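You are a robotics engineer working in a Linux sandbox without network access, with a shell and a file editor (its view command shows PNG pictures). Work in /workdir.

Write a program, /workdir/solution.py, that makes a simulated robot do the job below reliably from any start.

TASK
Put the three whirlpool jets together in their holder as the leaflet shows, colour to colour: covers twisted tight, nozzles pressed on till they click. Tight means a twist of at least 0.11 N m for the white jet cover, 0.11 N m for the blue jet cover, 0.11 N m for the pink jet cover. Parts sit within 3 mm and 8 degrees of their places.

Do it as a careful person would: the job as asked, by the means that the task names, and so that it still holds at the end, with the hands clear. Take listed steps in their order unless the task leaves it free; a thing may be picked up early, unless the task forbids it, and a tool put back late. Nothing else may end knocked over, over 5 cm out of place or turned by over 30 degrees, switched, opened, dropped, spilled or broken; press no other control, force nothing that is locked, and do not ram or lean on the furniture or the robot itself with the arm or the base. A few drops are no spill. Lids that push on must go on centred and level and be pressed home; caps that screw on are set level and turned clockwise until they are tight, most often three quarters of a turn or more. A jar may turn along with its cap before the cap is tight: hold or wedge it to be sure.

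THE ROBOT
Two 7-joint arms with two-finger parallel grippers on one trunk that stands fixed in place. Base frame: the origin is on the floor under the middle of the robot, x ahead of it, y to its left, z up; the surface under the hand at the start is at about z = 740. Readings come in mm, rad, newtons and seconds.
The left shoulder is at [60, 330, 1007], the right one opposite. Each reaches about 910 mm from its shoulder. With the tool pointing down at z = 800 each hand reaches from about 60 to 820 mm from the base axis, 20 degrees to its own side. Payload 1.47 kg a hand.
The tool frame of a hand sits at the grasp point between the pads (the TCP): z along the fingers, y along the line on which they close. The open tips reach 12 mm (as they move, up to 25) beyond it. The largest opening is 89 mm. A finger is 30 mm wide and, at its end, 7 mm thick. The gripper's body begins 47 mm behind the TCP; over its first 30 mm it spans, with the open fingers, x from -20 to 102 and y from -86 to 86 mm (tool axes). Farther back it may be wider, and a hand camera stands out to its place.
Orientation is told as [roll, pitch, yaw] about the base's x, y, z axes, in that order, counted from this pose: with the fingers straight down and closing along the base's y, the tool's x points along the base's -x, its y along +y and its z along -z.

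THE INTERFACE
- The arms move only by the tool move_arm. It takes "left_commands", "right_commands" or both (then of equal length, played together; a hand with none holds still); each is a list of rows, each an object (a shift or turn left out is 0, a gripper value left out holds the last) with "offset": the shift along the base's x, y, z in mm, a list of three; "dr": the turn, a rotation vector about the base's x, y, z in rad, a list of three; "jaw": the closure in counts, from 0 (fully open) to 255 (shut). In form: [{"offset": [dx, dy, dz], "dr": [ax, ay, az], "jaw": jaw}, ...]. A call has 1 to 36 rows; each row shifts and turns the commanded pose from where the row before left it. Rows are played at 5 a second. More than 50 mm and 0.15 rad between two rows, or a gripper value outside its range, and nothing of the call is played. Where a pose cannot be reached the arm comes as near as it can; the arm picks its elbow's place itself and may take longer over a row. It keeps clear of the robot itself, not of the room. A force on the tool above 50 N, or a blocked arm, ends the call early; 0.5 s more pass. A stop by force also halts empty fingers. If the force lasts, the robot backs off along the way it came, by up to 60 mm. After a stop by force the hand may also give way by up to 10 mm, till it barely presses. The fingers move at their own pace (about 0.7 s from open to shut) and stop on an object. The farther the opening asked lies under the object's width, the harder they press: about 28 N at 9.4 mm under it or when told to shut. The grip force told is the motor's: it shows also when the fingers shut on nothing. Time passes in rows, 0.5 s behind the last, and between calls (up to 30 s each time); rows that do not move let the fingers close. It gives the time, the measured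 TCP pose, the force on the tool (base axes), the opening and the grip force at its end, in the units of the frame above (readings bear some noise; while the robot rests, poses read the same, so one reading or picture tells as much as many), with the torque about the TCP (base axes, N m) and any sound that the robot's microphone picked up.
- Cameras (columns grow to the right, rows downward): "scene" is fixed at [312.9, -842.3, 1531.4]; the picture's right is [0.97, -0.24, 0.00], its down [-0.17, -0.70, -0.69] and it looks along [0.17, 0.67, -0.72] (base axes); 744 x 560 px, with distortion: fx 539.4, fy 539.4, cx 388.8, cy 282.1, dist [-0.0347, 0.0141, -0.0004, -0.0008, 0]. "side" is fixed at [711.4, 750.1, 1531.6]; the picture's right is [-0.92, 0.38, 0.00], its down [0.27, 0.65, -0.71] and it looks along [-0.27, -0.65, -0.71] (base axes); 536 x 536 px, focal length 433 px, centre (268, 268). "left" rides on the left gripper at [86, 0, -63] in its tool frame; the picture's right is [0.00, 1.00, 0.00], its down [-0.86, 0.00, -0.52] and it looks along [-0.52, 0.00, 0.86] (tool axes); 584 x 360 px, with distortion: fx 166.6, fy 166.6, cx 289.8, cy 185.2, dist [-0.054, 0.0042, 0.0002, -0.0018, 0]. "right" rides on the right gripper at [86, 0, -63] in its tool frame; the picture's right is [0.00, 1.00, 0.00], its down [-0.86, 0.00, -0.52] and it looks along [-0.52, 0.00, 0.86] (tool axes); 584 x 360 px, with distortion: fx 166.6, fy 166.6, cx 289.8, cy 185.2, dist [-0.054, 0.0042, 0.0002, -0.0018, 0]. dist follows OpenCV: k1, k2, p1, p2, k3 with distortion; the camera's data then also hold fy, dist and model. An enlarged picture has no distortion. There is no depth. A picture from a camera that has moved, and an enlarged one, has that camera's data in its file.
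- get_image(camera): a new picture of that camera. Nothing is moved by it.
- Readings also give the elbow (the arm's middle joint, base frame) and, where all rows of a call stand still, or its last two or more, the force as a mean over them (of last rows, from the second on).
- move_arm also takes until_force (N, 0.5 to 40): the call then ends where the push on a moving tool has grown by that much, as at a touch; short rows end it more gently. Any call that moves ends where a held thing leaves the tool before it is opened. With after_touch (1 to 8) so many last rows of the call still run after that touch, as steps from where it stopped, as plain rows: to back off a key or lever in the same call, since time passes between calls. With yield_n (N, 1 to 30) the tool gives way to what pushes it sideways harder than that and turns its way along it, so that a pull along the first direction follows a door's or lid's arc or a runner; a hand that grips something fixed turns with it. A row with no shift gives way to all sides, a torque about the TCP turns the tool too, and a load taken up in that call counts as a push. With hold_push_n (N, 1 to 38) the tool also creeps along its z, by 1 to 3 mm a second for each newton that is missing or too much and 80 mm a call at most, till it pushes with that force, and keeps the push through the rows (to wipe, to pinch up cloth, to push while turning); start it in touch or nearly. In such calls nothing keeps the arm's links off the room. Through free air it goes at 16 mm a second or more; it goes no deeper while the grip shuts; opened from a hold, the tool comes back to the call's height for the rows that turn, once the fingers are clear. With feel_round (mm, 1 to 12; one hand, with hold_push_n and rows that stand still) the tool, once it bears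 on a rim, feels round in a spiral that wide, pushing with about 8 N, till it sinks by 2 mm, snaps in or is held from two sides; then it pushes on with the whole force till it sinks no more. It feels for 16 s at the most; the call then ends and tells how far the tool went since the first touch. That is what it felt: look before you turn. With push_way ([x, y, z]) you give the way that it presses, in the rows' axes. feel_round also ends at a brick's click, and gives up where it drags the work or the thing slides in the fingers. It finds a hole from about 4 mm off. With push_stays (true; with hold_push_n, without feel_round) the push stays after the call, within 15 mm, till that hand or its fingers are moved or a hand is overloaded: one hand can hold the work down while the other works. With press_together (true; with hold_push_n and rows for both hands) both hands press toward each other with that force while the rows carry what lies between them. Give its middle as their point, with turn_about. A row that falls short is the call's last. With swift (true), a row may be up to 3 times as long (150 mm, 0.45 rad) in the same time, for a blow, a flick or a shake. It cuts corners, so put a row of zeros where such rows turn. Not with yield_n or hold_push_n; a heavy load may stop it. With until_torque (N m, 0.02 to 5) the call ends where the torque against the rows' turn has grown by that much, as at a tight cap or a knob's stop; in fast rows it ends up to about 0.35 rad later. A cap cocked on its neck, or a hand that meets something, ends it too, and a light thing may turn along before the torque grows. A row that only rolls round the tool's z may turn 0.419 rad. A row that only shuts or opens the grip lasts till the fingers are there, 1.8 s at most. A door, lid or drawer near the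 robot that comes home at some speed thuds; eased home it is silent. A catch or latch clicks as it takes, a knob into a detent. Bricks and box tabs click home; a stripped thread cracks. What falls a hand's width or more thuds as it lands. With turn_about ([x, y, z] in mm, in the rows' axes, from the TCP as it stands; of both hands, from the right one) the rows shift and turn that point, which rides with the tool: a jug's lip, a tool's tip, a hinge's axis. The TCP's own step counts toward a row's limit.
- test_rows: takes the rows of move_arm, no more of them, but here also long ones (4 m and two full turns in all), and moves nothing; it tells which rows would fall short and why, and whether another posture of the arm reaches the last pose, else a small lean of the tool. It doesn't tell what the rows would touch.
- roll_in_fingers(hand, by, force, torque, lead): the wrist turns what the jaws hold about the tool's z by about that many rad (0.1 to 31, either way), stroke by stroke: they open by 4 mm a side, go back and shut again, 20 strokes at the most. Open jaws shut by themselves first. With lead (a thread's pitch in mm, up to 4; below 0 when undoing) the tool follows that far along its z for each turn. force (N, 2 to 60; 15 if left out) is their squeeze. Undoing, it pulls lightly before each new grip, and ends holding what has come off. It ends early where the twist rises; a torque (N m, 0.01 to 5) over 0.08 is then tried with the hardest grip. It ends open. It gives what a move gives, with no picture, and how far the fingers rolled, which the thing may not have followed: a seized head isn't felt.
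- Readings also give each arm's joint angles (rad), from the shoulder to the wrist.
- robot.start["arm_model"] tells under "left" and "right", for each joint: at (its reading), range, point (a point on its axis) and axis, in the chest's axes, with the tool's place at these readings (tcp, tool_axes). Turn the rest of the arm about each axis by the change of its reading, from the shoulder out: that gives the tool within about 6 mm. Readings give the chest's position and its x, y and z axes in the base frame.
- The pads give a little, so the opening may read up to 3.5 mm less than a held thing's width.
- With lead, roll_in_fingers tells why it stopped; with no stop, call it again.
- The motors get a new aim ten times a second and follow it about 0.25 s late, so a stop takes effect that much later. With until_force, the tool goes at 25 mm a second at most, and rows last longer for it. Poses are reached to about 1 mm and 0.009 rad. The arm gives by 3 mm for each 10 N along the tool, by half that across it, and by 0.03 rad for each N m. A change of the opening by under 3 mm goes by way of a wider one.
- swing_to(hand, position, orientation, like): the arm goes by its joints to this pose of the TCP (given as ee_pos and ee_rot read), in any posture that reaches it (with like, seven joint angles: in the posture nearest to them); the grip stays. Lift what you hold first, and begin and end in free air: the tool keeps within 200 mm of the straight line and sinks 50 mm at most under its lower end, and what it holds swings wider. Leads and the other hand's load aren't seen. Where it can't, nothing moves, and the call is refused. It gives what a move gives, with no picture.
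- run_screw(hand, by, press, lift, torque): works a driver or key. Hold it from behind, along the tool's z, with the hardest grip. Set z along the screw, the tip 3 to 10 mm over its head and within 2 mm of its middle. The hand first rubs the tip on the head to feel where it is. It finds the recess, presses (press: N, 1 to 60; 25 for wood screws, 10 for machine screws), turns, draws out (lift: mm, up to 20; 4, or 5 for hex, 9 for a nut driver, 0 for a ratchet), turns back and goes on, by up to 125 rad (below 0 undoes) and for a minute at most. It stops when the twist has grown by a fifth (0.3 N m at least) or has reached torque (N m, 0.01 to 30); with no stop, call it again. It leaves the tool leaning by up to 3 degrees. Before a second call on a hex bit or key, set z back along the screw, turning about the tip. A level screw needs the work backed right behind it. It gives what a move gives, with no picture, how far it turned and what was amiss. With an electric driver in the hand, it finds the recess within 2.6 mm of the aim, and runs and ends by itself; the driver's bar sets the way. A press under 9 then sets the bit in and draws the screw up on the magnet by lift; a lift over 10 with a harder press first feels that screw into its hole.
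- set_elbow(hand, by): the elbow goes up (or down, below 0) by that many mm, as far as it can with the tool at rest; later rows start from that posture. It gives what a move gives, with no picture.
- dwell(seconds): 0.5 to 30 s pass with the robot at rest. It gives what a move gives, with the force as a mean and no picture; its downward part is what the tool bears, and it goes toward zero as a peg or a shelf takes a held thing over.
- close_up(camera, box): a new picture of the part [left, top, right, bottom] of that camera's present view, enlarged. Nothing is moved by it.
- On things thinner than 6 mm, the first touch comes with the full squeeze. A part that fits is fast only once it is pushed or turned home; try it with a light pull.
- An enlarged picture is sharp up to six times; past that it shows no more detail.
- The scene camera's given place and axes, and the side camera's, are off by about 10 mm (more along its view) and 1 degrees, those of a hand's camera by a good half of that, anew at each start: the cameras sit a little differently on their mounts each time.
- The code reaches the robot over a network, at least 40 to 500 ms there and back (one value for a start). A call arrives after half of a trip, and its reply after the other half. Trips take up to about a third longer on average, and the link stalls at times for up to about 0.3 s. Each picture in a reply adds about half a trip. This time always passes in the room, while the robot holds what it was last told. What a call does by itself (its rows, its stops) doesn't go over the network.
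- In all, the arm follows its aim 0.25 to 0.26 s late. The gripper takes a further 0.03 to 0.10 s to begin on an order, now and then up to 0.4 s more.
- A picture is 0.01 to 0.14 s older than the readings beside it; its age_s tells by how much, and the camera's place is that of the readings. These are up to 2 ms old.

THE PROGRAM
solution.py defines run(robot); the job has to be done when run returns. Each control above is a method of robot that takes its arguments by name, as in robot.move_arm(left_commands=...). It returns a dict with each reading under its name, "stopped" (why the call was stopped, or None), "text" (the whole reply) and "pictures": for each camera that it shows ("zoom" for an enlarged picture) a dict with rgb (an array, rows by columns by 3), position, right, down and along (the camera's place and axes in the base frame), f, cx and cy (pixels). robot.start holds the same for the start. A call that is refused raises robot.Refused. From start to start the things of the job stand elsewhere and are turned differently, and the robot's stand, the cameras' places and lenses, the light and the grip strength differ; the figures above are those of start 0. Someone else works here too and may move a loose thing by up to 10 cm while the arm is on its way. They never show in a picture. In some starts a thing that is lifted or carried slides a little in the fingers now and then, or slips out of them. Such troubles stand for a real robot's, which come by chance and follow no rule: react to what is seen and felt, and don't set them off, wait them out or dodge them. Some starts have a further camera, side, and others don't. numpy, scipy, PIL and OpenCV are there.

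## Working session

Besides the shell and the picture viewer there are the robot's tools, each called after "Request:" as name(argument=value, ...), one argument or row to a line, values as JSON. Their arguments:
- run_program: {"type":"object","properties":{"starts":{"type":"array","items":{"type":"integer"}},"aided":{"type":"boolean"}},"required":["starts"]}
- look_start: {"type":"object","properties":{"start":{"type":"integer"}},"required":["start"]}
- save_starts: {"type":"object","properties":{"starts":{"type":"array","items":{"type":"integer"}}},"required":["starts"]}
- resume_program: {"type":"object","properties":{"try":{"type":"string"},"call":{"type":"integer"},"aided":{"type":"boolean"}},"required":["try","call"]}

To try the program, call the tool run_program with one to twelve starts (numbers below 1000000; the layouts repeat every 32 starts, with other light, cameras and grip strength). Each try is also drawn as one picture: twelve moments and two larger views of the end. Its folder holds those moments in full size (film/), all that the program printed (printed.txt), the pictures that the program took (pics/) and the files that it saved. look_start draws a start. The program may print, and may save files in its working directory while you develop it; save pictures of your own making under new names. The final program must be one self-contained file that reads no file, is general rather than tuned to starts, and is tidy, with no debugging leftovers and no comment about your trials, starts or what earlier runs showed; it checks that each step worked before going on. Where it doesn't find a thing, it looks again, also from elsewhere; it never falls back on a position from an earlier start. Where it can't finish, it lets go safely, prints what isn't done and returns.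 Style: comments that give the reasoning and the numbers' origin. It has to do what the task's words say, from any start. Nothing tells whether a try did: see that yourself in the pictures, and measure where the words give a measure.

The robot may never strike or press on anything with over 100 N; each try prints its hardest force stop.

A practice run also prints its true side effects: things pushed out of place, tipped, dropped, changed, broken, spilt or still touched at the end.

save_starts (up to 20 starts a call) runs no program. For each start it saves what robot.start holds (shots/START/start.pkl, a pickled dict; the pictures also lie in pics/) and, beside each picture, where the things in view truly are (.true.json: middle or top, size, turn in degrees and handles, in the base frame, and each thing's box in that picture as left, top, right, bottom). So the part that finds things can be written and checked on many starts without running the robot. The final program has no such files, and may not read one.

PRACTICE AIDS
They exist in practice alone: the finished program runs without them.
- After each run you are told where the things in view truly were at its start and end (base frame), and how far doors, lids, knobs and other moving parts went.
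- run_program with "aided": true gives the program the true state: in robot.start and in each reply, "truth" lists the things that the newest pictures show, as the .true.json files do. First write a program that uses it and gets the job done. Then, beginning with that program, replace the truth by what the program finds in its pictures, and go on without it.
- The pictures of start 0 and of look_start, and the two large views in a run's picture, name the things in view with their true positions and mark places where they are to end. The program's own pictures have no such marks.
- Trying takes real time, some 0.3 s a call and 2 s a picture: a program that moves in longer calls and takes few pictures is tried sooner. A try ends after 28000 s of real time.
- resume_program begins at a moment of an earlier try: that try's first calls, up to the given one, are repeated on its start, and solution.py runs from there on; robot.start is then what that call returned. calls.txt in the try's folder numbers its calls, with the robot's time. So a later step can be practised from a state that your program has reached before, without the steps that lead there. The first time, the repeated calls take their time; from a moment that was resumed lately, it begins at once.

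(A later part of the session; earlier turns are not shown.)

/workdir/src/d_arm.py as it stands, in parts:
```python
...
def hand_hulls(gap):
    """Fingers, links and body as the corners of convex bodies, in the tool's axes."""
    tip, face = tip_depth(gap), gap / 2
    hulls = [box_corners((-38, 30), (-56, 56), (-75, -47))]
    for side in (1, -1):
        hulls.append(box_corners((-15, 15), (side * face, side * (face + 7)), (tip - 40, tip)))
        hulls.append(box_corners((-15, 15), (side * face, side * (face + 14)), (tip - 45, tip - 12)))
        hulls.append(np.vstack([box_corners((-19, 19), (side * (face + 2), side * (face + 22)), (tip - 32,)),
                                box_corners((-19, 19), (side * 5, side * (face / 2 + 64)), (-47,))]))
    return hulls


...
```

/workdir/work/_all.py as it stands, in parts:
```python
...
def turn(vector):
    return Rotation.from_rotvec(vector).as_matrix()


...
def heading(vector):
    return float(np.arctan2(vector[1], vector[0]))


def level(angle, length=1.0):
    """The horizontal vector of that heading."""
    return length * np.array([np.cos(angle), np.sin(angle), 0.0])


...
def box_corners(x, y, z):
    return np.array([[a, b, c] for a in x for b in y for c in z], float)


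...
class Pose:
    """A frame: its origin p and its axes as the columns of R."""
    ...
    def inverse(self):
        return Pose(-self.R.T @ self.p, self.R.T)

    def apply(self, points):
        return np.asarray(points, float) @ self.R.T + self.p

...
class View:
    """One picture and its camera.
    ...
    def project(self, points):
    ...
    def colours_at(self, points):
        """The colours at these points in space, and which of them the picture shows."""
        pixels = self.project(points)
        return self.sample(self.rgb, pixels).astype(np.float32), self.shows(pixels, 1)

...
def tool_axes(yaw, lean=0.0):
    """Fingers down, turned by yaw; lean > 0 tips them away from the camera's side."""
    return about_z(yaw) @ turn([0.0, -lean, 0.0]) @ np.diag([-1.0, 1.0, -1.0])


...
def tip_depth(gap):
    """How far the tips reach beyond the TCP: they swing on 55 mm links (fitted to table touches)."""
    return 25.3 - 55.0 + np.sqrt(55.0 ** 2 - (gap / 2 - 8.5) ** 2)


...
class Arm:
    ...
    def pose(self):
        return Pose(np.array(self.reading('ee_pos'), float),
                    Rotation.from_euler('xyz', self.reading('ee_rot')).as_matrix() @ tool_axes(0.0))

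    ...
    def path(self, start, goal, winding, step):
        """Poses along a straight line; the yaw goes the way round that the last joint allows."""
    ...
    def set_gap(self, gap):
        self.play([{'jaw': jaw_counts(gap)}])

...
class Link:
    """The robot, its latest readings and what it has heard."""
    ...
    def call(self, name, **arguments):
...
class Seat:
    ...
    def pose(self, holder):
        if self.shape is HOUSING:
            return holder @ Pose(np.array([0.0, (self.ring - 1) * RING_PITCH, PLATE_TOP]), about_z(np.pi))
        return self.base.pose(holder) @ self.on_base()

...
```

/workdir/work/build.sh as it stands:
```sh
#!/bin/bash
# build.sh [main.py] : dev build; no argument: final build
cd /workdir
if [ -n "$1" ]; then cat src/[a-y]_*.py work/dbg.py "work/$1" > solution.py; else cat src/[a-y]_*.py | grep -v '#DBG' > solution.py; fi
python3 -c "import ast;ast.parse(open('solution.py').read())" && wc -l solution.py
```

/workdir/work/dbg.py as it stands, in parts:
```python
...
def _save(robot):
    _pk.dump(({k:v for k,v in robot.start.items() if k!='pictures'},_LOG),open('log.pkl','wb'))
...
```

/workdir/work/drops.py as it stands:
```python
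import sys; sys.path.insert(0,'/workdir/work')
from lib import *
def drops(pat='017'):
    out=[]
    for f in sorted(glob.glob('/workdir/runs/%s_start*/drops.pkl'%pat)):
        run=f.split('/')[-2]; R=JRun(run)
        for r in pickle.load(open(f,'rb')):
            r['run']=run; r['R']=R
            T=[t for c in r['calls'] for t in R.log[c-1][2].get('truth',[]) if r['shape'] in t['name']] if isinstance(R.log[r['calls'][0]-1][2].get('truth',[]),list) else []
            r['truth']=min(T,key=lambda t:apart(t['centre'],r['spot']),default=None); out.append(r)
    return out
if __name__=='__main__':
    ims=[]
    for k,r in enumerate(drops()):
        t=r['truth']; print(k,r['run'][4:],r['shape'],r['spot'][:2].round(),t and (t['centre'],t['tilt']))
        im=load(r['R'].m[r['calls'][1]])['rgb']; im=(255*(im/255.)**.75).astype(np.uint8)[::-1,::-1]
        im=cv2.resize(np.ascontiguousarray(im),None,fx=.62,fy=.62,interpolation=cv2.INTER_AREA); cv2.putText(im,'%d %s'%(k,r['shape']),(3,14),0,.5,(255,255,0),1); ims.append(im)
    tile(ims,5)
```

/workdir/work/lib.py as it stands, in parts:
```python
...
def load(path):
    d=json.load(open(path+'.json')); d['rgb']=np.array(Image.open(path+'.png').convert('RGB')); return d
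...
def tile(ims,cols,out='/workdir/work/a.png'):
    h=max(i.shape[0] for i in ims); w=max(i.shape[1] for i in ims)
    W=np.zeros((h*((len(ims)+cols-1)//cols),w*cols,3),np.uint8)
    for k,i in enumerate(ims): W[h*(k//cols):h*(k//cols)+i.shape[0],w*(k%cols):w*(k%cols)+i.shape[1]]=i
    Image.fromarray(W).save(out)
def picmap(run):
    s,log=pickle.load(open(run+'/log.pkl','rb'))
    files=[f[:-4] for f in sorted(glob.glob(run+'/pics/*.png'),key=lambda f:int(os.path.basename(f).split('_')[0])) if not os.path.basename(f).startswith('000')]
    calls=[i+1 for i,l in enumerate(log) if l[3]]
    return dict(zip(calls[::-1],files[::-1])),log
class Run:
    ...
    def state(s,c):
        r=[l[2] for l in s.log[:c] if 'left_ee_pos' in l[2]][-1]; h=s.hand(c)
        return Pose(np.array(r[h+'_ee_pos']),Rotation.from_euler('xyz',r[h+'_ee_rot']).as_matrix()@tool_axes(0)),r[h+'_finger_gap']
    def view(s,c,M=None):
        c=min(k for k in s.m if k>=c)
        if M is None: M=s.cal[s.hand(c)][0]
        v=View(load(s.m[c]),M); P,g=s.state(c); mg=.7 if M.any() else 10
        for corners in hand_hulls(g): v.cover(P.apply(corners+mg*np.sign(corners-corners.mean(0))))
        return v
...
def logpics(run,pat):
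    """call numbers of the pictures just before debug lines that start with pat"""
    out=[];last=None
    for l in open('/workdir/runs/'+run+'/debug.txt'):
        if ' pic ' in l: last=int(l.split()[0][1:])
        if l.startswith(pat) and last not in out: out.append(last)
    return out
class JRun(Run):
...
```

```bash
cd /workdir; cat src/j_job.py; cat work/dbg.py; cat work/lib.py; cat work/t22.py
```

```text
# ----------------------------------------------------------------------------------------------
# The job
# ----------------------------------------------------------------------------------------------

# Twice the 0.11 N m that count as tight; the fingers hold 0.5.
TIGHT = 0.22
STILL = {'offset': [0.0, 0.0, 0.0]}


class Job(Hands):
    def __init__(self, robot):
        super().__init__(robot)
        # The seats that are still empty, in the leaflet's order: each step is done for all three jets.
        self.seats = [Seat(shape, ring, stud) for shape in SHAPES for ring in (2, 0, 1)
                      for stud in ((1, -1) if shape is NOZZLE else (0,))]

    # Finding

    def set_up(self):
        holder, _ = max((find_holder(arm.lens) for arm in self.arms), key=lambda found: found[1])
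        for arm in self.arms:
            self.use(arm)
            holder = self.measure_holder(holder)
            self.survey(arm)
        self.table.map_ground(holder)

    def measure_holder(self, guess):
        """Calibrate the working arm's camera on the holder. If that fails, the holder is sought anew from higher up."""
        arm = self.arm
        for offset in (0.0, 25.0, -15.0):
            try:
                if offset:
                    self.hover(np.array([430.0 + 2 * offset, arm.side * (80.0 - 2 * offset), TABLE + 290.0]))
                    guess, _ = find_holder(arm.look())
                arm.mount, arm.holder = calibrate(guess, calibration_views(arm, guess, offset))
                return arm.holder
            except Trouble as trouble:
                self.tell(trouble)
        raise GiveUp('the holder was not found')

    def lacks(self, seat):
        """Whether fewer parts of this seat's kind are known than are still needed."""
        return sum(map(seat.takes, self.table.loose)) < sum(other.kind == seat.kind for other in self.seats)

    def hunt_round(self, seat, near, distance):
        """While a part is lacking, hunt for it at the strange patches on the table and on the holder, nearest first."""
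        shape, holder = seat.shape, self.arm.holder
        places = [(middle, 15.0 + radius) for middle, radius in self.table.strange if radius < 2 * shape.radius + 6]
        # A part that leans on the plate's edge has its middle up to a radius beyond it.
        places += [(holder.apply([np.mean(PLATE_X), y, 0.0]), np.ptp(PLATE_X) / 2 + shape.radius + 10.0)
                   for y in (-RING_PITCH, 0.0, RING_PITCH)]
        for centre, reach in sorted(places, key=lambda place: apart(place[0], near) - 0.5 * place[1]):
            if self.lacks(seat) and apart(centre, near) < distance + reach:
                self.hunt(shape, centre, reach)

    def search(self, seat, near):
        """Look for a part that has gone from a place. One that was moved or has fallen lies within 200 of it."""
        if self.lacks(seat):
            self.scan_from(at_height(near, TABLE + 190.0))
            self.hunt_round(seat, near, 200.0)

    def wider_searches(self, seat):
        """Search the whole table again, pausing after each stage."""
        yield
        for shift in (0.0, -70.0):
            for part in self.table.loose:
                part.sure = part.fallen or (part.sure and part.shape is not seat.shape)
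            for arm in sorted(self.arms, key=lambda other: other is not self.arm):
                self.survey(arm, shift)
                self.table.map_ground(arm.holder)
                yield
            self.hunt_round(seat, self.arm.holder.p, np.inf)
            yield

    def choose(self, seat):
        """The best grasp of a part for this seat. A fallen one comes first, as it may lie in the way."""
        for _ in self.wider_searches(seat):
            parts = list(filter(seat.takes, self.table.loose))
            for some in ([part for part in parts if part.fallen], parts):
                grasp = best_grasp(self.table, self.arms, self.arm, some, seat)
                if grasp:
                    return grasp
        raise GiveUp(f'no {seat.shape.name} was found that a hand can take')

    def look_again(self, seat, part):
        """A part wasn't seen well where it was thought to stand: it has been moved, or it lies askew."""
        self.tell(f'the {part.shape.name} is not seen where it was')
        self.table.forget(part)
        self.search(seat, part.middle)
        for other in filter(seat.takes, self.table.loose):
            if not other.fallen and apart(other.middle, part.middle) < 12:
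                self.table.forget(other)
                self.hunt(part.shape, other.middle, 25.0)

    def try_grasp(self, seat, grasp):
        """Go to a part, look at it once more and take it. If it lies otherwise than planned, gives a new grasp."""
        arm, part, shape = grasp.arm, grasp.part, grasp.part.shape
        dbg('GRASP', arm.name, shape.name, part.pose.p, 'yaw/tip', *yaw_and_tipping(grasp.pose.R), 'wound', arm.wound(grasp.pose), 'stretch', arm.stretch(grasp.pose), 'cost', grasp.cost, 'gap', grasp.gap, part.fallen)  #DBG
        self.use(arm)
        # A fallen part has just been seen from three sides. Wide open, the fingers hide less of a standing one.
        gap = grasp.gap if part.fallen else FULL_GAP
        self.travel(self.clear_of_things(grasp.pose.shifted((HOVER - shape.tips) * UP), gap), gap)
        if part.fallen:
            return self.grip(grasp)
        seen = self.see(Part(shape, upright(part.pose, arm.holder.p[2]), part.ring), 12.0)
        if not (seen and seen.sure):
            self.look_again(seat, part)
            return self.choose(seat)
        part.pose, part.ring = seen.pose, seen.ring
        exact = best_grasp(self.table, self.arms, arm, filter(seat.takes, [part]), seat)
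        if exact and exact.arm is arm and angle_between(exact.pose, grasp.pose) < 0.6:
            return self.grip(exact)
        return exact or self.choose(seat)

    def pick_up(self, seat):
        grasp = self.choose(seat)
        for _ in range(6):
            try:
                grasp = self.try_grasp(seat, grasp)
            except Trouble:
                self.table.failed.append(grasp.pose)
                raise
            if self.arm.load:
                return
        raise Trouble(f'the {seat.shape.name} could not be seen well enough')

    # Assembling

    def find_seat(self, seat):
        """Look at what is to carry the part. Gives the seat's pose, or None if that isn't seen in its place."""
        arm = self.arm
        nominal = seat.pose(arm.holder)
        if seat.shape is HOUSING:
            view = arm.zoom(nominal.apply([10.0, 0.0, 0.0]), 75.0)
            holder, share = refine([view], arm.holder, holder_edges, SLIDE + SPIN, (6.0, 3.0, 2.0))
            dbg('RING', share, seat.pose(holder).p - nominal.p, holder.yaw)  #DBG
            return seat.pose(holder) if share > FITS else None
        expected = seat.base.pose(arm.holder)
        base = self.see(Part(seat.base.shape, expected, seat.ring), 4.0)
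        if base is None:
            return None
        # A cover's studs are taken as seen, whichever end is which; a housing's yaw is that of the slot.
        yaw = expected.yaw + (wrap(base.pose.yaw - expected.yaw, np.pi) if seat.shape is NOZZLE else 0.0)
        return Pose(base.pose.p, about_z(yaw)) @ seat.on_base()

    def approach(self, seat):
        """Bring the load to 10 mm over its entry. Gives the pose in which it is to end."""
        arm, shape = self.arm, seat.shape
        tool = seating(arm, arm.load.pose, seat, arm.winding)[1]
        look = look_pose(tool, shape)
        z = self.safe_height(look, tool)
        for higher in (4.0, 30.0):
            self.travel(Pose(at_height(look.p, z + higher), look.R))
            target = self.find_seat(seat)
            if target:
                break
        else:
            raise Trouble(f'the seat of the {shape.name} is not seen as it should be')
        yaw = (tool @ arm.load.pose).yaw
        if shape.period:
            yaw = target.yaw + shape.period * round(wrap(yaw - target.yaw) / shape.period)
        goal = Pose(target.p, about_z(yaw))
        tool = goal @ arm.load.pose.inverse()
        arm.go(Pose(at_height(tool.p, z), tool.R), tool.shifted((seat.entry + 10.0) * UP), step=(12.0, 5.0))
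        return goal

    def above(self, goal):
        """How far the load's underside is over its seat."""
        return float((self.arm.pose @ self.arm.load.pose).p[2] - goal.p[2])

    def enter(self, seat, goal, force, past):
        """Line the load up as it sits in the fingers now, and lower it till it bears or is so far past its seat."""
        arm = self.arm
        if self.above(goal) < seat.entry + 7.0:
            arm.go(arm.aim.shifted((seat.entry + 10.0 - self.above(goal)) * UP), step=3.0)
        self.measure_load()
        arm.go((goal @ arm.load.pose.inverse()).shifted((seat.entry + 3.0) * UP), step=1.5)
        arm.settle()
        dbg('LINED', (arm.pose @ arm.load.pose).p - goal.p)  #DBG
        arm.lower(arm.pose.p[2] - self.above(goal) - past, force)
        dbg('SUNK', (arm.pose @ arm.load.pose).p - goal.p, self.link.reply.get('heard'))  #DBG
        self.check_hold()

    def feel_in(self, seat, goal):
        """If the load bears on the top of its pin, rim or stud, feel round for the way in."""
        arm = self.arm
        if self.above(goal) > seat.entry - 2.0:
            arm.play([STILL] * 3, hold_push_n=TOUCH, feel_round=4.0)
            arm.aim = arm.pose
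            dbg('FELT', (arm.pose @ arm.load.pose).p - goal.p)  #DBG
            self.check_hold()

    def sink(self, seat, goal, home):
        """Lower the load onto its seat. It has to come within home of it."""
        # A housing that stops short lies on its lug, beside the slot. The slot leaves 0.02 rad to each side.
        for angle in (0.0, 0.025, -0.025, 0.05, -0.05) if seat.shape is HOUSING else (0.0, 0.0):
            self.enter(seat, Pose(goal.p, about_z(angle) @ goal.R), TOUCH, 3.0)
            # Held by its pin, a housing would only rock under a push.
            if seat.shape is not HOUSING:
                self.feel_in(seat, goal)
            if self.above(goal) < home:
                return
        raise Trouble(f'the {seat.shape.name} stopped {self.above(goal):.0f} mm over its seat')

    def twist(self, goal):
        """Turn the cover clockwise under a light push till it is tight."""
        arm = self.arm
        start = yaw_and_tipping(arm.pose.R)[0]
        options = dict(hold_push_n=6.0, turn_about=((goal.p - arm.pose.p) * [1, 1, 0]).tolist())
        # The twist begins to grow after 2.4 rad. From there the rows are short, so that the stop is gentle.
        stopped = (arm.play([{'dr': [0, 0, -0.13]}] * 18, until_torque=TIGHT, **options)
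                   or arm.play([{'dr': [0, 0, -0.035]}] * 34, until_torque=TIGHT, **options))
        arm.aim = arm.pose
        turned = (start - yaw_and_tipping(arm.pose.R)[0] + 0.5) % (2 * np.pi) - 0.5
        dbg('TWIST', stopped, turned, self.above(goal))  #DBG
        self.check_hold()
        if 'torque' not in str(stopped) or turned < COVER_TURN - 0.4:
            # Undone again, or the housing would come up with it.
            rows = int(turned / 0.13) + 1
            arm.play([{'dr': [0, 0, turned / rows]}] * rows, **dict(options, hold_push_n=2.0))
            arm.aim = arm.pose
            raise Trouble(f'the cover did not come tight; it turned by {np.degrees(turned):.0f} degrees')

    def press(self, seat, goal):
        """Press a nozzle home. Tells whether it was heard to click, which takes about 9 N."""
        arm = self.arm
        for feel in (False, True):
            # The arm gives under the push, so it is aimed well past the seat.
            self.enter(seat, goal, 15.0, 9.0)
            if 'snap' in self.link.heard:
                return True
            if feel:
                self.feel_in(seat, goal)
            if self.above(goal) < seat.entry - 2.0:
                arm.lower(arm.pose.p[2] - self.above(goal) - 9.0, 10.0)
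            # One that is down may be fast without having been heard; lifting it would lift the jet.
            if 'snap' in self.link.heard or self.above(goal) < 1.5:
                return 'snap' in self.link.heard
        raise Trouble(f'the nozzle did not click; it stopped {self.above(goal):.0f} mm over its seat')

    def is_seated(self, part):
        """Whether a part that was let go is seen on its seat. One picture may deceive, so a no is checked with three."""
        seen = self.see(part, 4.0)
        if seen and apart(seen.middle, part.middle) < 3.0:
            return True
        for other in self.hunt(part.shape, part.middle, 25.0):
            if np.linalg.norm(other.middle - part.middle) + part.shape.radius * other.pose.tilt < 3.5:
                self.table.forget(other)
                return True
        return False

    def assemble(self, seat):
        arm, shape = self.arm, seat.shape
        goal = self.approach(seat)
        self.link.heard = ''
        if shape is NOZZLE:
            is_fast = self.press(seat, goal)
        elif shape is COVER:
            self.sink(seat, goal, COVER_DRAW + 2.5)
            self.twist(goal)
            is_fast = True
        else:
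            self.sink(seat, goal, 2.0 if shape is HOUSING else 2.5)
            is_fast = False
        # Up till the fingertips are 15 over the jet.
        self.let_go(max(seat.entry, shape.height, COVER.height - COVER_TOP) + 15.0 - shape.tips)
        arm.go(arm.aim.shifted(15.0 * UP), gap=FULL_GAP, step=5.0)
        part = Part(shape, goal, seat.ring)
        if not is_fast and not self.is_seated(part):
            raise Trouble(f'the {shape.name} is not on its seat')
        self.table.placed.append(part)

    def fill(self, seat):
        """Get a part onto its seat. It may have to be set down on the way, or be found again after a mishap."""
        dbg('=====', seat.shape.name, seat.ring, seat.stud, len(_LOG)); _checkpoint(self)  #DBG
        mishap = None
        for _ in range(14):
            try:
                if mishap is not None:
                    self.back_off()
                    if not self.arm.load:
                        self.search(seat, mishap)
                mishap = None
                if not self.arm.load:
                    self.pick_up(seat)
                arm = self.arm
                if not arm.load.fallen and seating(arm, arm.load.pose, seat, 0.0):
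                    return self.assemble(seat)
                if not self.put_down(seat):
                    self.search(seat, arm.pose.p)
            except Trouble as trouble:
                self.tell(trouble)
                mishap = self.arm.pose.p if mishap is None else mishap
        raise GiveUp(f'the {seat.shape.name} could not be put on its seat')

    def work(self):
        self.set_up()
        while self.seats:
            self.fill(self.seats[0])
            self.seats.pop(0)

    def finish(self):
        """Set down whatever is still held, and take both hands clear of the table."""
        for arm in sorted(self.arms, key=lambda other: other is not self.arm):
            self.arm = arm
            try:
                if arm.load:
                    self.back_off()
                if arm.load:
                    self.put_down(self.seats[0])
            except Trouble as trouble:
                self.tell(trouble)
                # Then it is left where it first bears, straight below.
                if arm.load:
                    arm.lower(TABLE, TOUCH / 2)
            try:
                if arm.load:
                    self.let_go(HOVER)
                self.rest(arm)
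            except Trouble as trouble:
                self.tell(trouble)

    def tell(self, news):
        dbg('TROUBLE', news)  #DBG
        print(f'{self.link.reply["clock"]:.0f} s: {news}.')


def run(robot):
    job = Job(robot)
    try:
        job.work()
    except (GiveUp, Trouble) as reason:
        job.tell(f'giving up, as {reason}')
    job.finish()
    if job.seats:
        print('Not done:', ', '.join(f'{seat.shape.name} of jet {seat.ring + 1}' for seat in job.seats))
    else:
        print('All three jets are put together.')


# ---- development only
import pickle as _pk, traceback as _tb, time as _tm
_LOG=[]; _DBG=open('debug.txt','w')
def dbg(*a):
    print(*[np.round(x,2).tolist() if isinstance(x,np.ndarray) else round(x,3) if isinstance(x,float) else x for x in a],file=_DBG,flush=True)
_call0=Link.call
def _call(self,name,**a):
    r=_call0(self,name,**a)
    _LOG.append((name,a,{k:v for k,v in r.items() if k!='pictures'},list(r.get('pictures',{}))))
    if r.get('pictures'): dbg('  #%d pic %s'%(len(_LOG),name))
    elif 'left_ee_pos' in r:
        h=a.get('hand') or ('left' if 'left_commands' in a else 'right')
        extra=[l for l in r['text'].split('\n') if not l.startswith(('clock','left_','right_','chest')) and 'joints allow' not in l]
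        o={k:v for k,v in a.items() if 'commands' not in k}
        dbg('  #%d t%.0f %s n%d %s p%s r%s F%s M%s gap %.1f/%.0f j7 %.2f %s'%(len(_LOG),r['clock'],h[0],len(a.get(h+'_commands',[])),o or '',r[h+'_ee_pos'],r[h+'_ee_rot'],r.get(h+'_mean force',r[h+'_contact_force']),r[h+'_moment'][2],r[h+'_finger_gap'],r[h+'_grasp_force'],r[h+'_joint angles'][6],' | '.join(extra)[:400]))
    return r
Link.call=_call
def _save(robot):
    _pk.dump(({k:v for k,v in robot.start.items() if k!='pictures'},_LOG),open('log.pkl','wb'))
def _checkpoint(job):
    T=job.table; P=lambda p:(p.shape.name,p.pose.p,p.pose.R,p.ring)
    _pk.dump(dict(bare=np.packbits(T.bare),loose=[P(p) for p in T.loose],placed=[P(p) for p in T.placed],done=18-len(job.seats),arm=job.arm.name,
        arms=[(a.mount,a.holder.p,a.holder.R,a.table_hue,a.label_hues,a.aim.p,a.aim.R) for a in job.arms]),open('cp_%d.pkl'%len(_LOG),'wb'))
import glob, json, pickle, sys, time
from PIL import Image
import os
if os.path.exists("/workdir/work/a.png"): os.remove("/workdir/work/a.png")
_src=''.join(open(f).read() for f in sorted(glob.glob('/workdir/src/[a-y]_*.py')))
open('/workdir/work/_all.py','w').write(_src+'''
VERBOSE=[True]
def dbg(*a):
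    if VERBOSE[0]: print(*[np.round(x,2).tolist() if isinstance(x,np.ndarray) else round(x,3) if isinstance(x,float) else x for x in a])
''')
from _all import *
def load(path):
    d=json.load(open(path+'.json')); d['rgb']=np.array(Image.open(path+'.png').convert('RGB')); return d
def over(view,items,sc=2,gam=.7):
    im=cv2.resize((255*(view.rgb/255.)**gam).astype(np.uint8),None,fx=sc,fy=sc,interpolation=cv2.INTER_CUBIC)
    for pose,e,col in items:
        for u in (view.outline(pose,e)[1]+.5)*sc-.5: cv2.circle(im,(int(round(u[0])),int(round(u[1]))),1 if sc>1 else 0,col,-1)
    return im
def tile(ims,cols,out='/workdir/work/a.png'):
    h=max(i.shape[0] for i in ims); w=max(i.shape[1] for i in ims)
    W=np.zeros((h*((len(ims)+cols-1)//cols),w*cols,3),np.uint8)
    for k,i in enumerate(ims): W[h*(k//cols):h*(k//cols)+i.shape[0],w*(k%cols):w*(k%cols)+i.shape[1]]=i
    Image.fromarray(W).save(out)
def picmap(run):
    s,log=pickle.load(open(run+'/log.pkl','rb'))
    files=[f[:-4] for f in sorted(glob.glob(run+'/pics/*.png'),key=lambda f:int(os.path.basename(f).split('_')[0])) if not os.path.basename(f).startswith('000')]
    calls=[i+1 for i,l in enumerate(log) if l[3]]
    return dict(zip(calls[::-1],files[::-1])),log
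class Run:
    """offline access to a run's pictures with calibration"""
    def __init__(s,run):
        s.dir='/workdir/runs/'+run; s.m,s.log=picmap(s.dir); s.cal={}
        f=s.dir+'/cal.pkl'
        if os.path.exists(f): s.cal=pickle.load(open(f,'rb')); return
        h0=max((find_holder(View(load(s.dir+'/pics/000_'+h))) for h in('left','right')),key=lambda x:x[1])[0]
        for h in('left','right'):
            try: s.cal[h]=calibrate(h0,[s.view(c,np.zeros(6)) for c in s.zooms(h)[:5]])
            except Trouble as t: print(h,t)
        pickle.dump(s.cal,open(f,'wb'))
    def zooms(s,h): return [c for c in sorted(s.m) if s.log[c-1][1]['camera']==h and s.log[c-1][0]=='close_up']
    def hand(s,c): return s.log[c-1][1]['camera']
    def state(s,c):
        r=[l[2] for l in s.log[:c] if 'left_ee_pos' in l[2]][-1]; h=s.hand(c)
        return Pose(np.array(r[h+'_ee_pos']),Rotation.from_euler('xyz',r[h+'_ee_rot']).as_matrix()@tool_axes(0)),r[h+'_finger_gap']
    def view(s,c,M=None):
        c=min(k for k in s.m if k>=c)
        if M is None: M=s.cal[s.hand(c)][0]
        v=View(load(s.m[c]),M); P,g=s.state(c); mg=.7 if M.any() else 10
        for corners in hand_hulls(g): v.cover(P.apply(corners+mg*np.sign(corners-corners.mean(0))))
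        return v
    def wides(s): return [c for c in sorted(s.m) if s.log[c-1][0]=='get_image' and s.hand(c) in('left','right')]
def truth(st): return json.load(open('/workdir/shots/%d/pics/000_scene.true.json'%st))['things']
def logpics(run,pat):
    """call numbers of the pictures just before debug lines that start with pat"""
    out=[];last=None
    for l in open('/workdir/runs/'+run+'/debug.txt'):
        if ' pic ' in l: last=int(l.split()[0][1:])
        if l.startswith(pat) and last not in out: out.append(last)
    return out
class JRun(Run):
    def __init__(s,run):
        s.dir='/workdir/runs/'+run; s.m,s.log=picmap(s.dir)
        cp=pickle.load(open(sorted(glob.glob(s.dir+'/cp_*.pkl'))[0],'rb'))
        s.cal={h:(a[0],Pose(a[1],a[2])) for h,a in zip(('left','right'),cp['arms'])}
def restore(run,call=None):
    """Table and arms from a checkpoint"""
    d='/workdir/runs/'+run+'/'; cps=sorted(int(f.split('cp_')[1][:-4]) for f in glob.glob(d+'cp_*.pkl'))
    call=call or cps[-1]; cp=pickle.load(open(d+'cp_%d.pkl'%call,'rb')); cp0=pickle.load(open(d+'cp_%d.pkl'%cps[0],'rb'))
    s,log=pickle.load(open(d+'log.pkl','rb')); s['pictures']={h:load(d+'pics/000_'+h) for h in('left','right')}
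    class Rb: start=s
    link=Link(Rb); link.reply=[l[2] for l in log[:call] if 'left_ee_pos' in l[2]][-1]
    for a,c in zip(link.arms,cp['arms']): a.mount,a.holder,a.table_hue,a.label_hues,a.aim=c[0],Pose(c[1],c[2]),c[3],c[4],Pose(c[5],c[6])
    T=Table(); un=lambda b:np.unpackbits(b)[:T.bare.size].reshape(T.bare.shape).astype(bool)
    T.bare=un(cp0['bare']); T.map_ground(link.arms[1].holder); T.bare=un(cp['bare'])
    mk=lambda n,p,R,ring:Part([s for s in SHAPES if s.name==n][0],Pose(p,R),ring)
    T.loose=[mk(*x) for x in cp['loose']]; T.placed=[mk(*x) for x in cp['placed']]
    return T,link
def mapim(T,sc=.6):
    im=cv2.applyColorMap(np.clip((T.heights(3)-738)*1.5,0,255).astype(np.uint8),cv2.COLORMAP_JET)[...,::-1].copy(); im[~T.bare&(T.heights(3)<740)]=60
    return cv2.resize(im[::-1,::-1].copy(),None,fx=sc,fy=sc,interpolation=cv2.INTER_AREA)
import sys; sys.path.insert(0,'/workdir/work')
from drops import *
import _all
_all.VERBOSE[0]=False
D=drops(); F='/workdir/work/fallen.pkl'
def setup(k):
    r=D[k]; shape=[s for s in SHAPES if s.name==r['shape']][0]
    T,link=restore(r['run']); mk=lambda n,p,Rm,ring:Part([s for s in SHAPES if s.name==n][0],Pose(p,Rm),ring)
    T.loose=[mk(*x) for x in r['loose']]; T.placed=[mk(*x) for x in r['placed']]
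    return r,shape,T,link,[r['R'].view(c) for c in r['calls']]
def find(k):
    r,shape,T,link,V=setup(k); c,reach=(r['centre'],75.) if k not in(7,12) else (np.array({7:[568,-58,755.],12:[555,-16,755.]}[k]),15.)
    p,s=find_fallen(V,shape,c,reach,T.heights(0.)); return p.p,p.R
def one(k):
    r,shape,T,link,V=setup(k); part=Part(shape,Pose(*P[k]),fallen=True); arm=[a for a in link.arms if a.name==r['arm']][0]
    part.ring=ring_of(V,part,arm.label_hues); T.add(part); t0=time.time()
    seat=Seat(shape,part.ring or 0,1 if shape is NOZZLE else 0)
    g=best_grasp(T,link.arms,arm,[part],seat)
    txt='%d %s ring %s/%s tilt %.0f %.1fs '%(k,shape.name,part.ring,r['ring'],np.degrees(part.pose.tilt),time.time()-t0)
    if not g: return txt+'NO GRASP'
    held=g.pose.inverse()@part.pose; a=g.arm; a.load=Part(shape,held,part.ring,fallen=True); T.forget(part)
    link.reply=dict(link.reply); link.reply[a.name+'_ee_pos']=g.pose.p; link.reply[a.name+'_ee_rot']=Rotation.from_matrix(g.pose.R@tool_axes(0).T).as_euler('xyz')
    txt+='%s cost %.1f gap %.0f tip %.2f held %s righting %s '%(a.name,g.cost,g.gap,np.linalg.norm(yaw_and_tipping(g.pose.R)[1]),Part(shape,held).middle.round(1),np.round(righting(shape,held)[::2],2))
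    t0=time.time()
    try: tool=resting_place(T,link.arms,a,seat)
    except Trouble: return txt+'NO REST %.0fs'%(time.time()-t0)
    return txt+'rest %s tilt %.2f %.1fs'%(Part(shape,tool@held).foot.round(),(tool@held).tilt,time.time()-t0)
from multiprocessing import Pool
if not os.path.exists(F):
    with Pool(2) as p: pickle.dump(p.map(find,range(len(D))),open(F,'wb'))
P=pickle.load(open(F,'rb'))
with Pool(2) as p: print('\n'.join(p.map(one,[int(x) for x in sys.argv[1:]] or range(len(D)))))
```

```bash
cd /workdir; ls runs | tail -30; cat work/lg.sh; cat work/drops.py; cat work/mkres.py
```

```text
014_start1
014_start12
014_start13
014_start2
014_start3
014_start4
014_start5
014_start9
015_start4
016_start34
016_start35
016_start36
016_start38
016_start39
016_start40
016_start42
016_start43
016_start46
016_start47
017_start35
017_start36
017_start38
017_start43
017_start47
018_start33
018_start36
018_start37
018_start39
018_start40
018_start46
#!/bin/bash
# lg.sh run from to : compact log between call numbers
awk -v a=$2 -v b=$3 '/^  #/{c=substr($1,2)+0} c>=a && c<=b' /workdir/runs/$1/debug.txt | grep -vE "^  +(yaw|ident)" | sed -E "s/, /,/g; s/ r\[[^]]*\]//; s/ j7 [-0-9.]+//; s/; the commanded pose is now the measured one//; s/'turn_about':[^]]*\]//" | cut -c1-${4:-170}
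import sys; sys.path.insert(0,'/workdir/work')
from lib import *
def drops(pat='017'):
    out=[]
    for f in sorted(glob.glob('/workdir/runs/%s_start*/drops.pkl'%pat)):
        run=f.split('/')[-2]; R=JRun(run)
        for r in pickle.load(open(f,'rb')):
            r['run']=run; r['R']=R
            T=[t for c in r['calls'] for t in R.log[c-1][2].get('truth',[]) if r['shape'] in t['name']] if isinstance(R.log[r['calls'][0]-1][2].get('truth',[]),list) else []
            r['truth']=min(T,key=lambda t:apart(t['centre'],r['spot']),default=None); out.append(r)
    return out
if __name__=='__main__':
    ims=[]
    for k,r in enumerate(drops()):
        t=r['truth']; print(k,r['run'][4:],r['shape'],r['spot'][:2].round(),t and (t['centre'],t['tilt']))
        im=load(r['R'].m[r['calls'][1]])['rgb']; im=(255*(im/255.)**.75).astype(np.uint8)[::-1,::-1]
        im=cv2.resize(np.ascontiguousarray(im),None,fx=.62,fy=.62,interpolation=cv2.INTER_AREA); cv2.putText(im,'%d %s'%(k,r['shape']),(3,14),0,.5,(255,255,0),1); ims.append(im)
    tile(ims,5)
# mkres.py run call main.py : dev build that resumes from a checkpoint
import sys,pickle,base64,zlib,glob,subprocess
run,call,main=sys.argv[1:4]; d='/workdir/runs/'+run+'/'
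cps=sorted(int(f.split('cp_')[1][:-4]) for f in glob.glob(d+'cp_*.pkl'))
cp=pickle.load(open(d+'cp_%s.pkl'%call,'rb')); s,log=pickle.load(open(d+'log.pkl','rb'))
cp['model']=s['arm_model']; cp['start']={k:v for k,v in s.items() if k!='truth'}
import json,numpy as np
cp['pics']={h:json.load(open(d+'pics/000_%s.json'%h)) for h in('left','right')}
cp['last']={k:v for k,v in [l[2] for l in log[:int(call)] if 'left_ee_pos' in l[2]][-1].items() if k!='truth'}
open('/workdir/work/_res.py','w').write('''
import base64,zlib
_CP=_pk.loads(zlib.decompress(base64.b64decode(%r)))
def _restore(robot):
    cp=_CP; st=dict(cp['start']); st['pictures']={h:dict(p,rgb=np.zeros((360,584,3),np.uint8)) for h,p in cp['pics'].items()}
    class Rb:
        start=st
        def __getattr__(s,k): return getattr(robot,k)
    job=Job(Rb()); job.link.reply=cp['last']
    for a,c in zip(job.arms,cp['arms']): a.mount,a.holder,a.table_hue,a.label_hues,a.aim=c[0],Pose(c[1],c[2]),c[3],c[4],Pose(c[5],c[6])
    T=job.table; T.bare=np.unpackbits(cp['bare'])[:T.bare.size].reshape(T.bare.shape).astype(bool); T.map_ground(job.arms[1].holder)
    mk=lambda n,p,R,ring:Part([s for s in SHAPES if s.name==n][0],Pose(p,R),ring)
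    T.loose=[mk(*x) for x in cp['loose']]; T.placed=[mk(*x) for x in cp['placed']]
    job.seats=job.seats[cp['done']:]; job.arm=[a for a in job.arms if a.name==cp['arm']][0]
    return job,Rb()
'''%base64.b64encode(zlib.compress(pickle.dumps(cp)))+open('/workdir/work/'+main).read())
subprocess.run(['bash','/workdir/work/build.sh','_res.py'])
```

```bash
cd /workdir; for d in runs/01[3-8]*; do if [ -f $d/printed.txt ]; then echo "== $d: $(grep -c slipped $d/printed.txt) slips; $(tail -1 $d/printed.txt | cut -c1-90)"; fi; done
```

```text
== runs/013_start9: 0 slips; go 600 0 5.5 t72 [0.24, 0.7, 0.42, 1.44, -0.3, 1.07, 2.52] [-1.7, -2.8, 3.5] werr 0.17 
== runs/014_start1: 0 slips; The impeller is no longer where it was; looking for it.
== runs/014_start12: 0 slips; 
== runs/014_start13: 0 slips; The housing is no longer where it was; looking for it.
== runs/014_start2: 0 slips; 616 s: the right hand did not get through: stopped in row 5 (right hand): the held thing l
== runs/014_start3: 0 slips; <run_path>.GiveUp: it failed again and again
== runs/014_start4: 0 slips; <run_path>.GiveUp: no cover for it was found within reach
== runs/014_start5: 0 slips; The cover is no longer where it was; looking for it.
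== runs/014_start9: 0 slips; The cover is no longer where it was; looking for it.
== runs/015_start4: 0 slips; every row is in reach
== runs/016_start34: 0 slips; 258 s: the bush is not in the fingers as it should be (gap 0.1 mm).
== runs/016_start35: 0 slips; The housing is no longer where it was; looking for it.
== runs/016_start36: 0 slips; <run_path>.GiveUp: no cover for it was found within reach
== runs/016_start38: 0 slips; 782 s: the left hand did not get through: stopped in row 23 (left hand): the held thing le
== runs/016_start39: 0 slips; <run_path>.GiveUp: it failed again and again
== runs/016_start40: 0 slips; <run_path>.GiveUp: it failed again and again
== runs/016_start42: 0 slips; 
== runs/016_start43: 0 slips; 
== runs/016_start46: 0 slips; <run_path>.GiveUp: no impeller for it was found within reach
== runs/016_start47: 0 slips; 
== runs/017_start35: 0 slips; <run_path>.GiveUp: no housing for it was found within reach
== runs/017_start36: 0 slips; 
== runs/017_start38: 0 slips; the left hand did not get through: it fell short
== runs/017_start43: 0 slips; 
== runs/017_start47: 0 slips; the bush could not be seen well enough
== runs/018_start33: 0 slips; Not done: nozzle of jet 2
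== runs/018_start36: 0 slips; Not done: bush of jet 2, impeller of jet 3, impeller of jet 1, impeller of jet 2, cover of
== runs/018_start37: 0 slips; Not done: nozzle of jet 1, nozzle of jet 2, nozzle of jet 2
== runs/018_start39: 0 slips; All three jets are put together.
== runs/018_start40: 0 slips; All three jets are put together.
== runs/018_start46: 0 slips; Not done: bush of jet 2, impeller of jet 3, impeller of jet 1, impeller of jet 2, cover of
```

```bash
cd /workdir; cat > work/t24.py <<'E'
import sys; sys.path.insert(0,'/workdir/work')
from lib import *
R=JRun('018_start40'); ims=[]
L=logpics('018_start40','LOAD housing')[:1]+logpics('018_start40','LOAD cover')[:1]
for c in L:
    v=R.view(c); P,g=R.state(c); print(c,g,tip_depth(g))
    y,z=np.meshgrid(np.arange(-50,50,.2),np.arange(-40,32,.2)); pts=np.dstack([np.full(y.shape,15.),y,z])
    col,_=v.colours_at(P.apply(pts)); im=(255*(col/255.)**.5).astype(np.uint8).copy()
    for k in range(0,50,10):
        r=int((tip_depth(g)-k+40)/.2); im[r,::6]=(255,255,0)
    for k in (0,7,14,21):
        cc=int((g/2+k+50)/.2); im[::6,cc]=(255,0,0)
    ims.append(im)
tile(ims,2)
E
python3 work/t24.py
```

```text
102 5.9 25.019260777170597
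430 36.6 24.419866962142468
```

View /workdir/work/a.png

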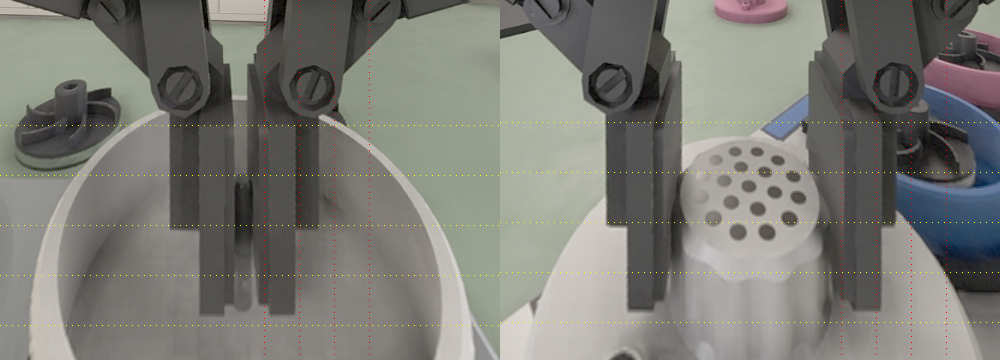

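```bash
cd /workdir; cat > work/m9.py <<'E'
def run(robot):
    link=Link(robot); arm=link.arms[1]; sc=View(robot.start['pictures']['scene'])
    p=np.array([330.,-480,1080]); ray=p-sc.camera.p; a=heading(ray)
    for k,(yaw,tip) in enumerate(((a+np.pi/2,.6),(a+np.pi,.6))):
        R=turn(level(a+np.pi/2,tip))@tool_axes(yaw)
        ang=Rotation.from_matrix(R@tool_axes(0.).T).as_euler('xyz')
        link.call('swing_to',hand='right',position=p.tolist(),orientation=ang.tolist()); arm.set_gap(20)
        u=sc.project(arm.pose.p); link.call('close_up',camera='scene',box=[int(u[0]-62),int(u[1]-47),int(u[0]+62),int(u[1]+47)])
    _save(robot)
E
bash work/build.sh m9.py
```

```text
1988 solution.py
```

Request:
run_program(
  starts=[32],
)

```text
start 32: the program ran to its end; ended at 9 s after 6 calls; force stops 0; side effects: none; picture: runs/019_start32/film.png
truly, at the start (base frame, mm): white jet housing middle [459.0, 445.0, 756.0], turned 57.0 degrees; ceramic bush middle [564.0, 181.0, 744.0], turned -5.0 degrees; impeller middle [725.0, 182.0, 752.0], turned -102.0 degrees; blue jet housing middle [410.0, 284.0, 756.0], turned -88.0 degrees; ceramic bush middle [846.0, 159.0, 744.0], turned -105.0 degrees; impeller middle [663.0, 110.0, 752.0], turned 0.0 degrees; pink jet housing middle [654.0, 354.0, 756.0], turned -103.0 degrees; ceramic bush middle [403.0, -103.0, 744.0], turned 85.0 degrees; impeller middle [653.0, -34.0, 752.0], turned -134.0 degrees; white jet cover middle [647.0, -533.0, 756.0], turned -125.0 degrees; white nozzle middle [743.0, -265.0, 749.0], turned -133.0 degrees; white nozzle middle [434.0, 52.0, 749.0], turned 46.0 degrees; blue jet cover middle [420.0, -478.0, 756.0], turned 122.0 degrees; blue nozzle middle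 [418.0, -189.0, 749.0], turned 35.0 degrees; blue nozzle middle [739.0, 46.0, 749.0], turned -12.0 degrees; pink jet cover middle [578.0, -304.0, 756.0], turned 33.0 degrees
truly, at the end (base frame, mm): white jet housing middle [459.0, 445.0, 756.0], turned 57.0 degrees; ceramic bush middle [564.0, 181.0, 744.0], turned -5.0 degrees; impeller middle [725.0, 182.0, 752.0], turned -102.0 degrees; blue jet housing middle [410.0, 284.0, 756.0], turned -88.0 degrees; ceramic bush middle [846.0, 159.0, 744.0], turned -105.0 degrees; impeller middle [663.0, 110.0, 752.0], turned 0.0 degrees; pink jet housing middle [654.0, 354.0, 756.0], turned -103.0 degrees; ceramic bush middle [403.0, -103.0, 744.0], turned 85.0 degrees; impeller middle [653.0, -34.0, 752.0], turned -134.0 degrees; white jet cover middle [647.0, -533.0, 756.0], turned -125.0 degrees; white nozzle middle [743.0, -265.0, 749.0], turned -133.0 degrees; white nozzle middle [434.0, 52.0, 749.0], turned 46.0 degrees; blue jet cover middle [420.0, -478.0, 756.0], turned 122.0 degrees; blue nozzle middle [418.0, -189.0, 749.0], turned 35.0 degrees; blue nozzle middle [739.0, 46.0, 749.0], turned -12.0 degrees; pink jet cover middle [578.0, -304.0, 756.0], turned 33.0 degrees
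```

```bash
cd /workdir; cat > work/t25.py <<'E'
import sys; sys.path.insert(0,'/workdir/work')
from lib import *
d='/workdir/runs/019_start32'; m,log=picmap(d); ims=[]
for k,c in enumerate([c for c in sorted(m) if log[c-1][0]=='close_up']):
    v=View(load(m[c])); r=[l[2] for l in log[:c] if 'left_ee_pos' in l[2]][-1]
    P=Pose(np.array(r['right_ee_pos']),Rotation.from_euler('xyz',r['right_ee_rot']).as_matrix()@tool_axes(0)); print(P.inverse().apply(v.camera.p),r['right_finger_gap'])
    a,z=np.meshgrid(np.arange(-60,60,.25),np.arange(-60,50,.25)); pts=np.dstack([a,0*a,z] if k==0 else [0*a,a,z])
    col,_=v.colours_at(P.apply(pts)); im=(255*(col/255.)**.5).astype(np.uint8).copy()
    im[::40,::8]=(255,255,0); im[::8,::40]=(255,255,0); ims.append(im)
tile(ims,2)
E
python3 work/t25.py
```

```text
[  1.31335056 538.65634391 -19.97393999] 19.6
[-5.38489477e+02 -1.44974507e-01 -1.86333686e+01] 19.6
```

View /workdir/work/a.png

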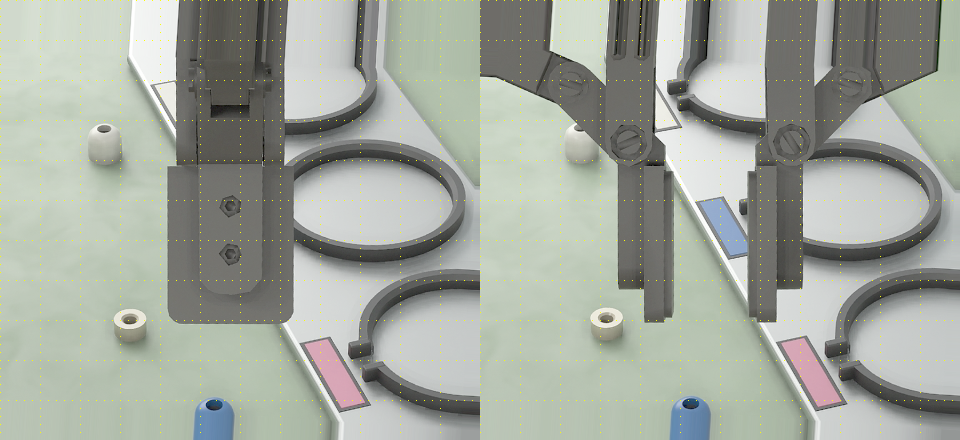

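```bash
cd /workdir; cp -r src work/src_018; python3 - <<'E'
import re
f='src/d_arm.py'; s=open(f).read()
s=s.replace('''    """Fingers, links and body as the corners of convex bodies, in the tool's axes."""''','''    """The body and each finger's plate, rib and links as the corners of convex bodies, in the tool's axes."""''')
s=s.replace("box_corners((-15, 15), (side * face, side * (face + 14)), (tip - 45, tip - 12))","box_corners((-8, 8), (side * face, side * (face + 14)), (tip - 45, tip - 8))")
s=s.replace("box_corners((-19, 19), (side * (face + 2), side * (face + 22)), (tip - 32,))","box_corners((-17, 17), (side * face, side * (face + 21)), (tip - 36,))")
open(f,'w').write(s)
E
ls runs/018_start40/cp_* | sed 's/.*cp_//;s/.pkl//' | sort -n | tr '\n' ' '; grep "=====" runs/018_start40/debug.txt | tr '\n' ';'; echo; for r in 36 46 33; do grep FOUND runs/018_start$r/debug.txt | grep -E "bush|nozzle" | tail -2; grep CAL runs/018_start$r/debug.txt | tail -1; done
```

```text
86 117 145 169 190 253 324 348 371 402 439 511 587 625 750 771 806 824 ===== housing 2 0 86;===== housing 0 0 117;===== housing 1 0 145;===== bush 2 0 169;===== bush 0 0 190;===== bush 1 0 253;===== impeller 2 0 324;===== impeller 0 0 348;===== impeller 1 0 371;===== cover 2 0 402;===== cover 0 0 439;===== cover 1 0 511;===== nozzle 2 1 587;===== nozzle 2 -1 625;===== nozzle 0 1 750;===== nozzle 0 -1 771;===== nozzle 1 1 806;===== nozzle 1 -1 824;
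FOUND bush None [648.45, -116.11, 747.17] 25.993 1.573 True
FOUND bush None [590.6, -260.59, 738.9] 0.0 0.0 True
CAL [0.99, 0.97, 1.0, 0.97, 0.97] [-0.74, -3.63, -10.28] [2.19, -0.45, 5.68] [548.89, -0.21, 738.9] 0.005
FOUND bush None [573.95, -233.35, 746.54] 0.052 0.067 True
FOUND bush None [580.67, -304.27, 738.35] -7.142 0.0 True
CAL [0.95, 0.96, 1.0, 0.9, 0.94] [4.95, 3.66, -10.09] [-2.75, -4.98, 1.09] [600.58, -50.08, 738.35] 0.0
FOUND nozzle 1 [708.43, -159.1, 739.37] -8.606 0.0 True
FOUND nozzle 1 [606.26, -115.69, 763.87] 157.726 2.141 True
CAL [0.98, 0.97, 1.0, 0.95, 0.92] [3.25, -3.6, -4.47] [-3.81, 3.67, -12.52] [599.85, -50.63, 739.37] -0.005
```

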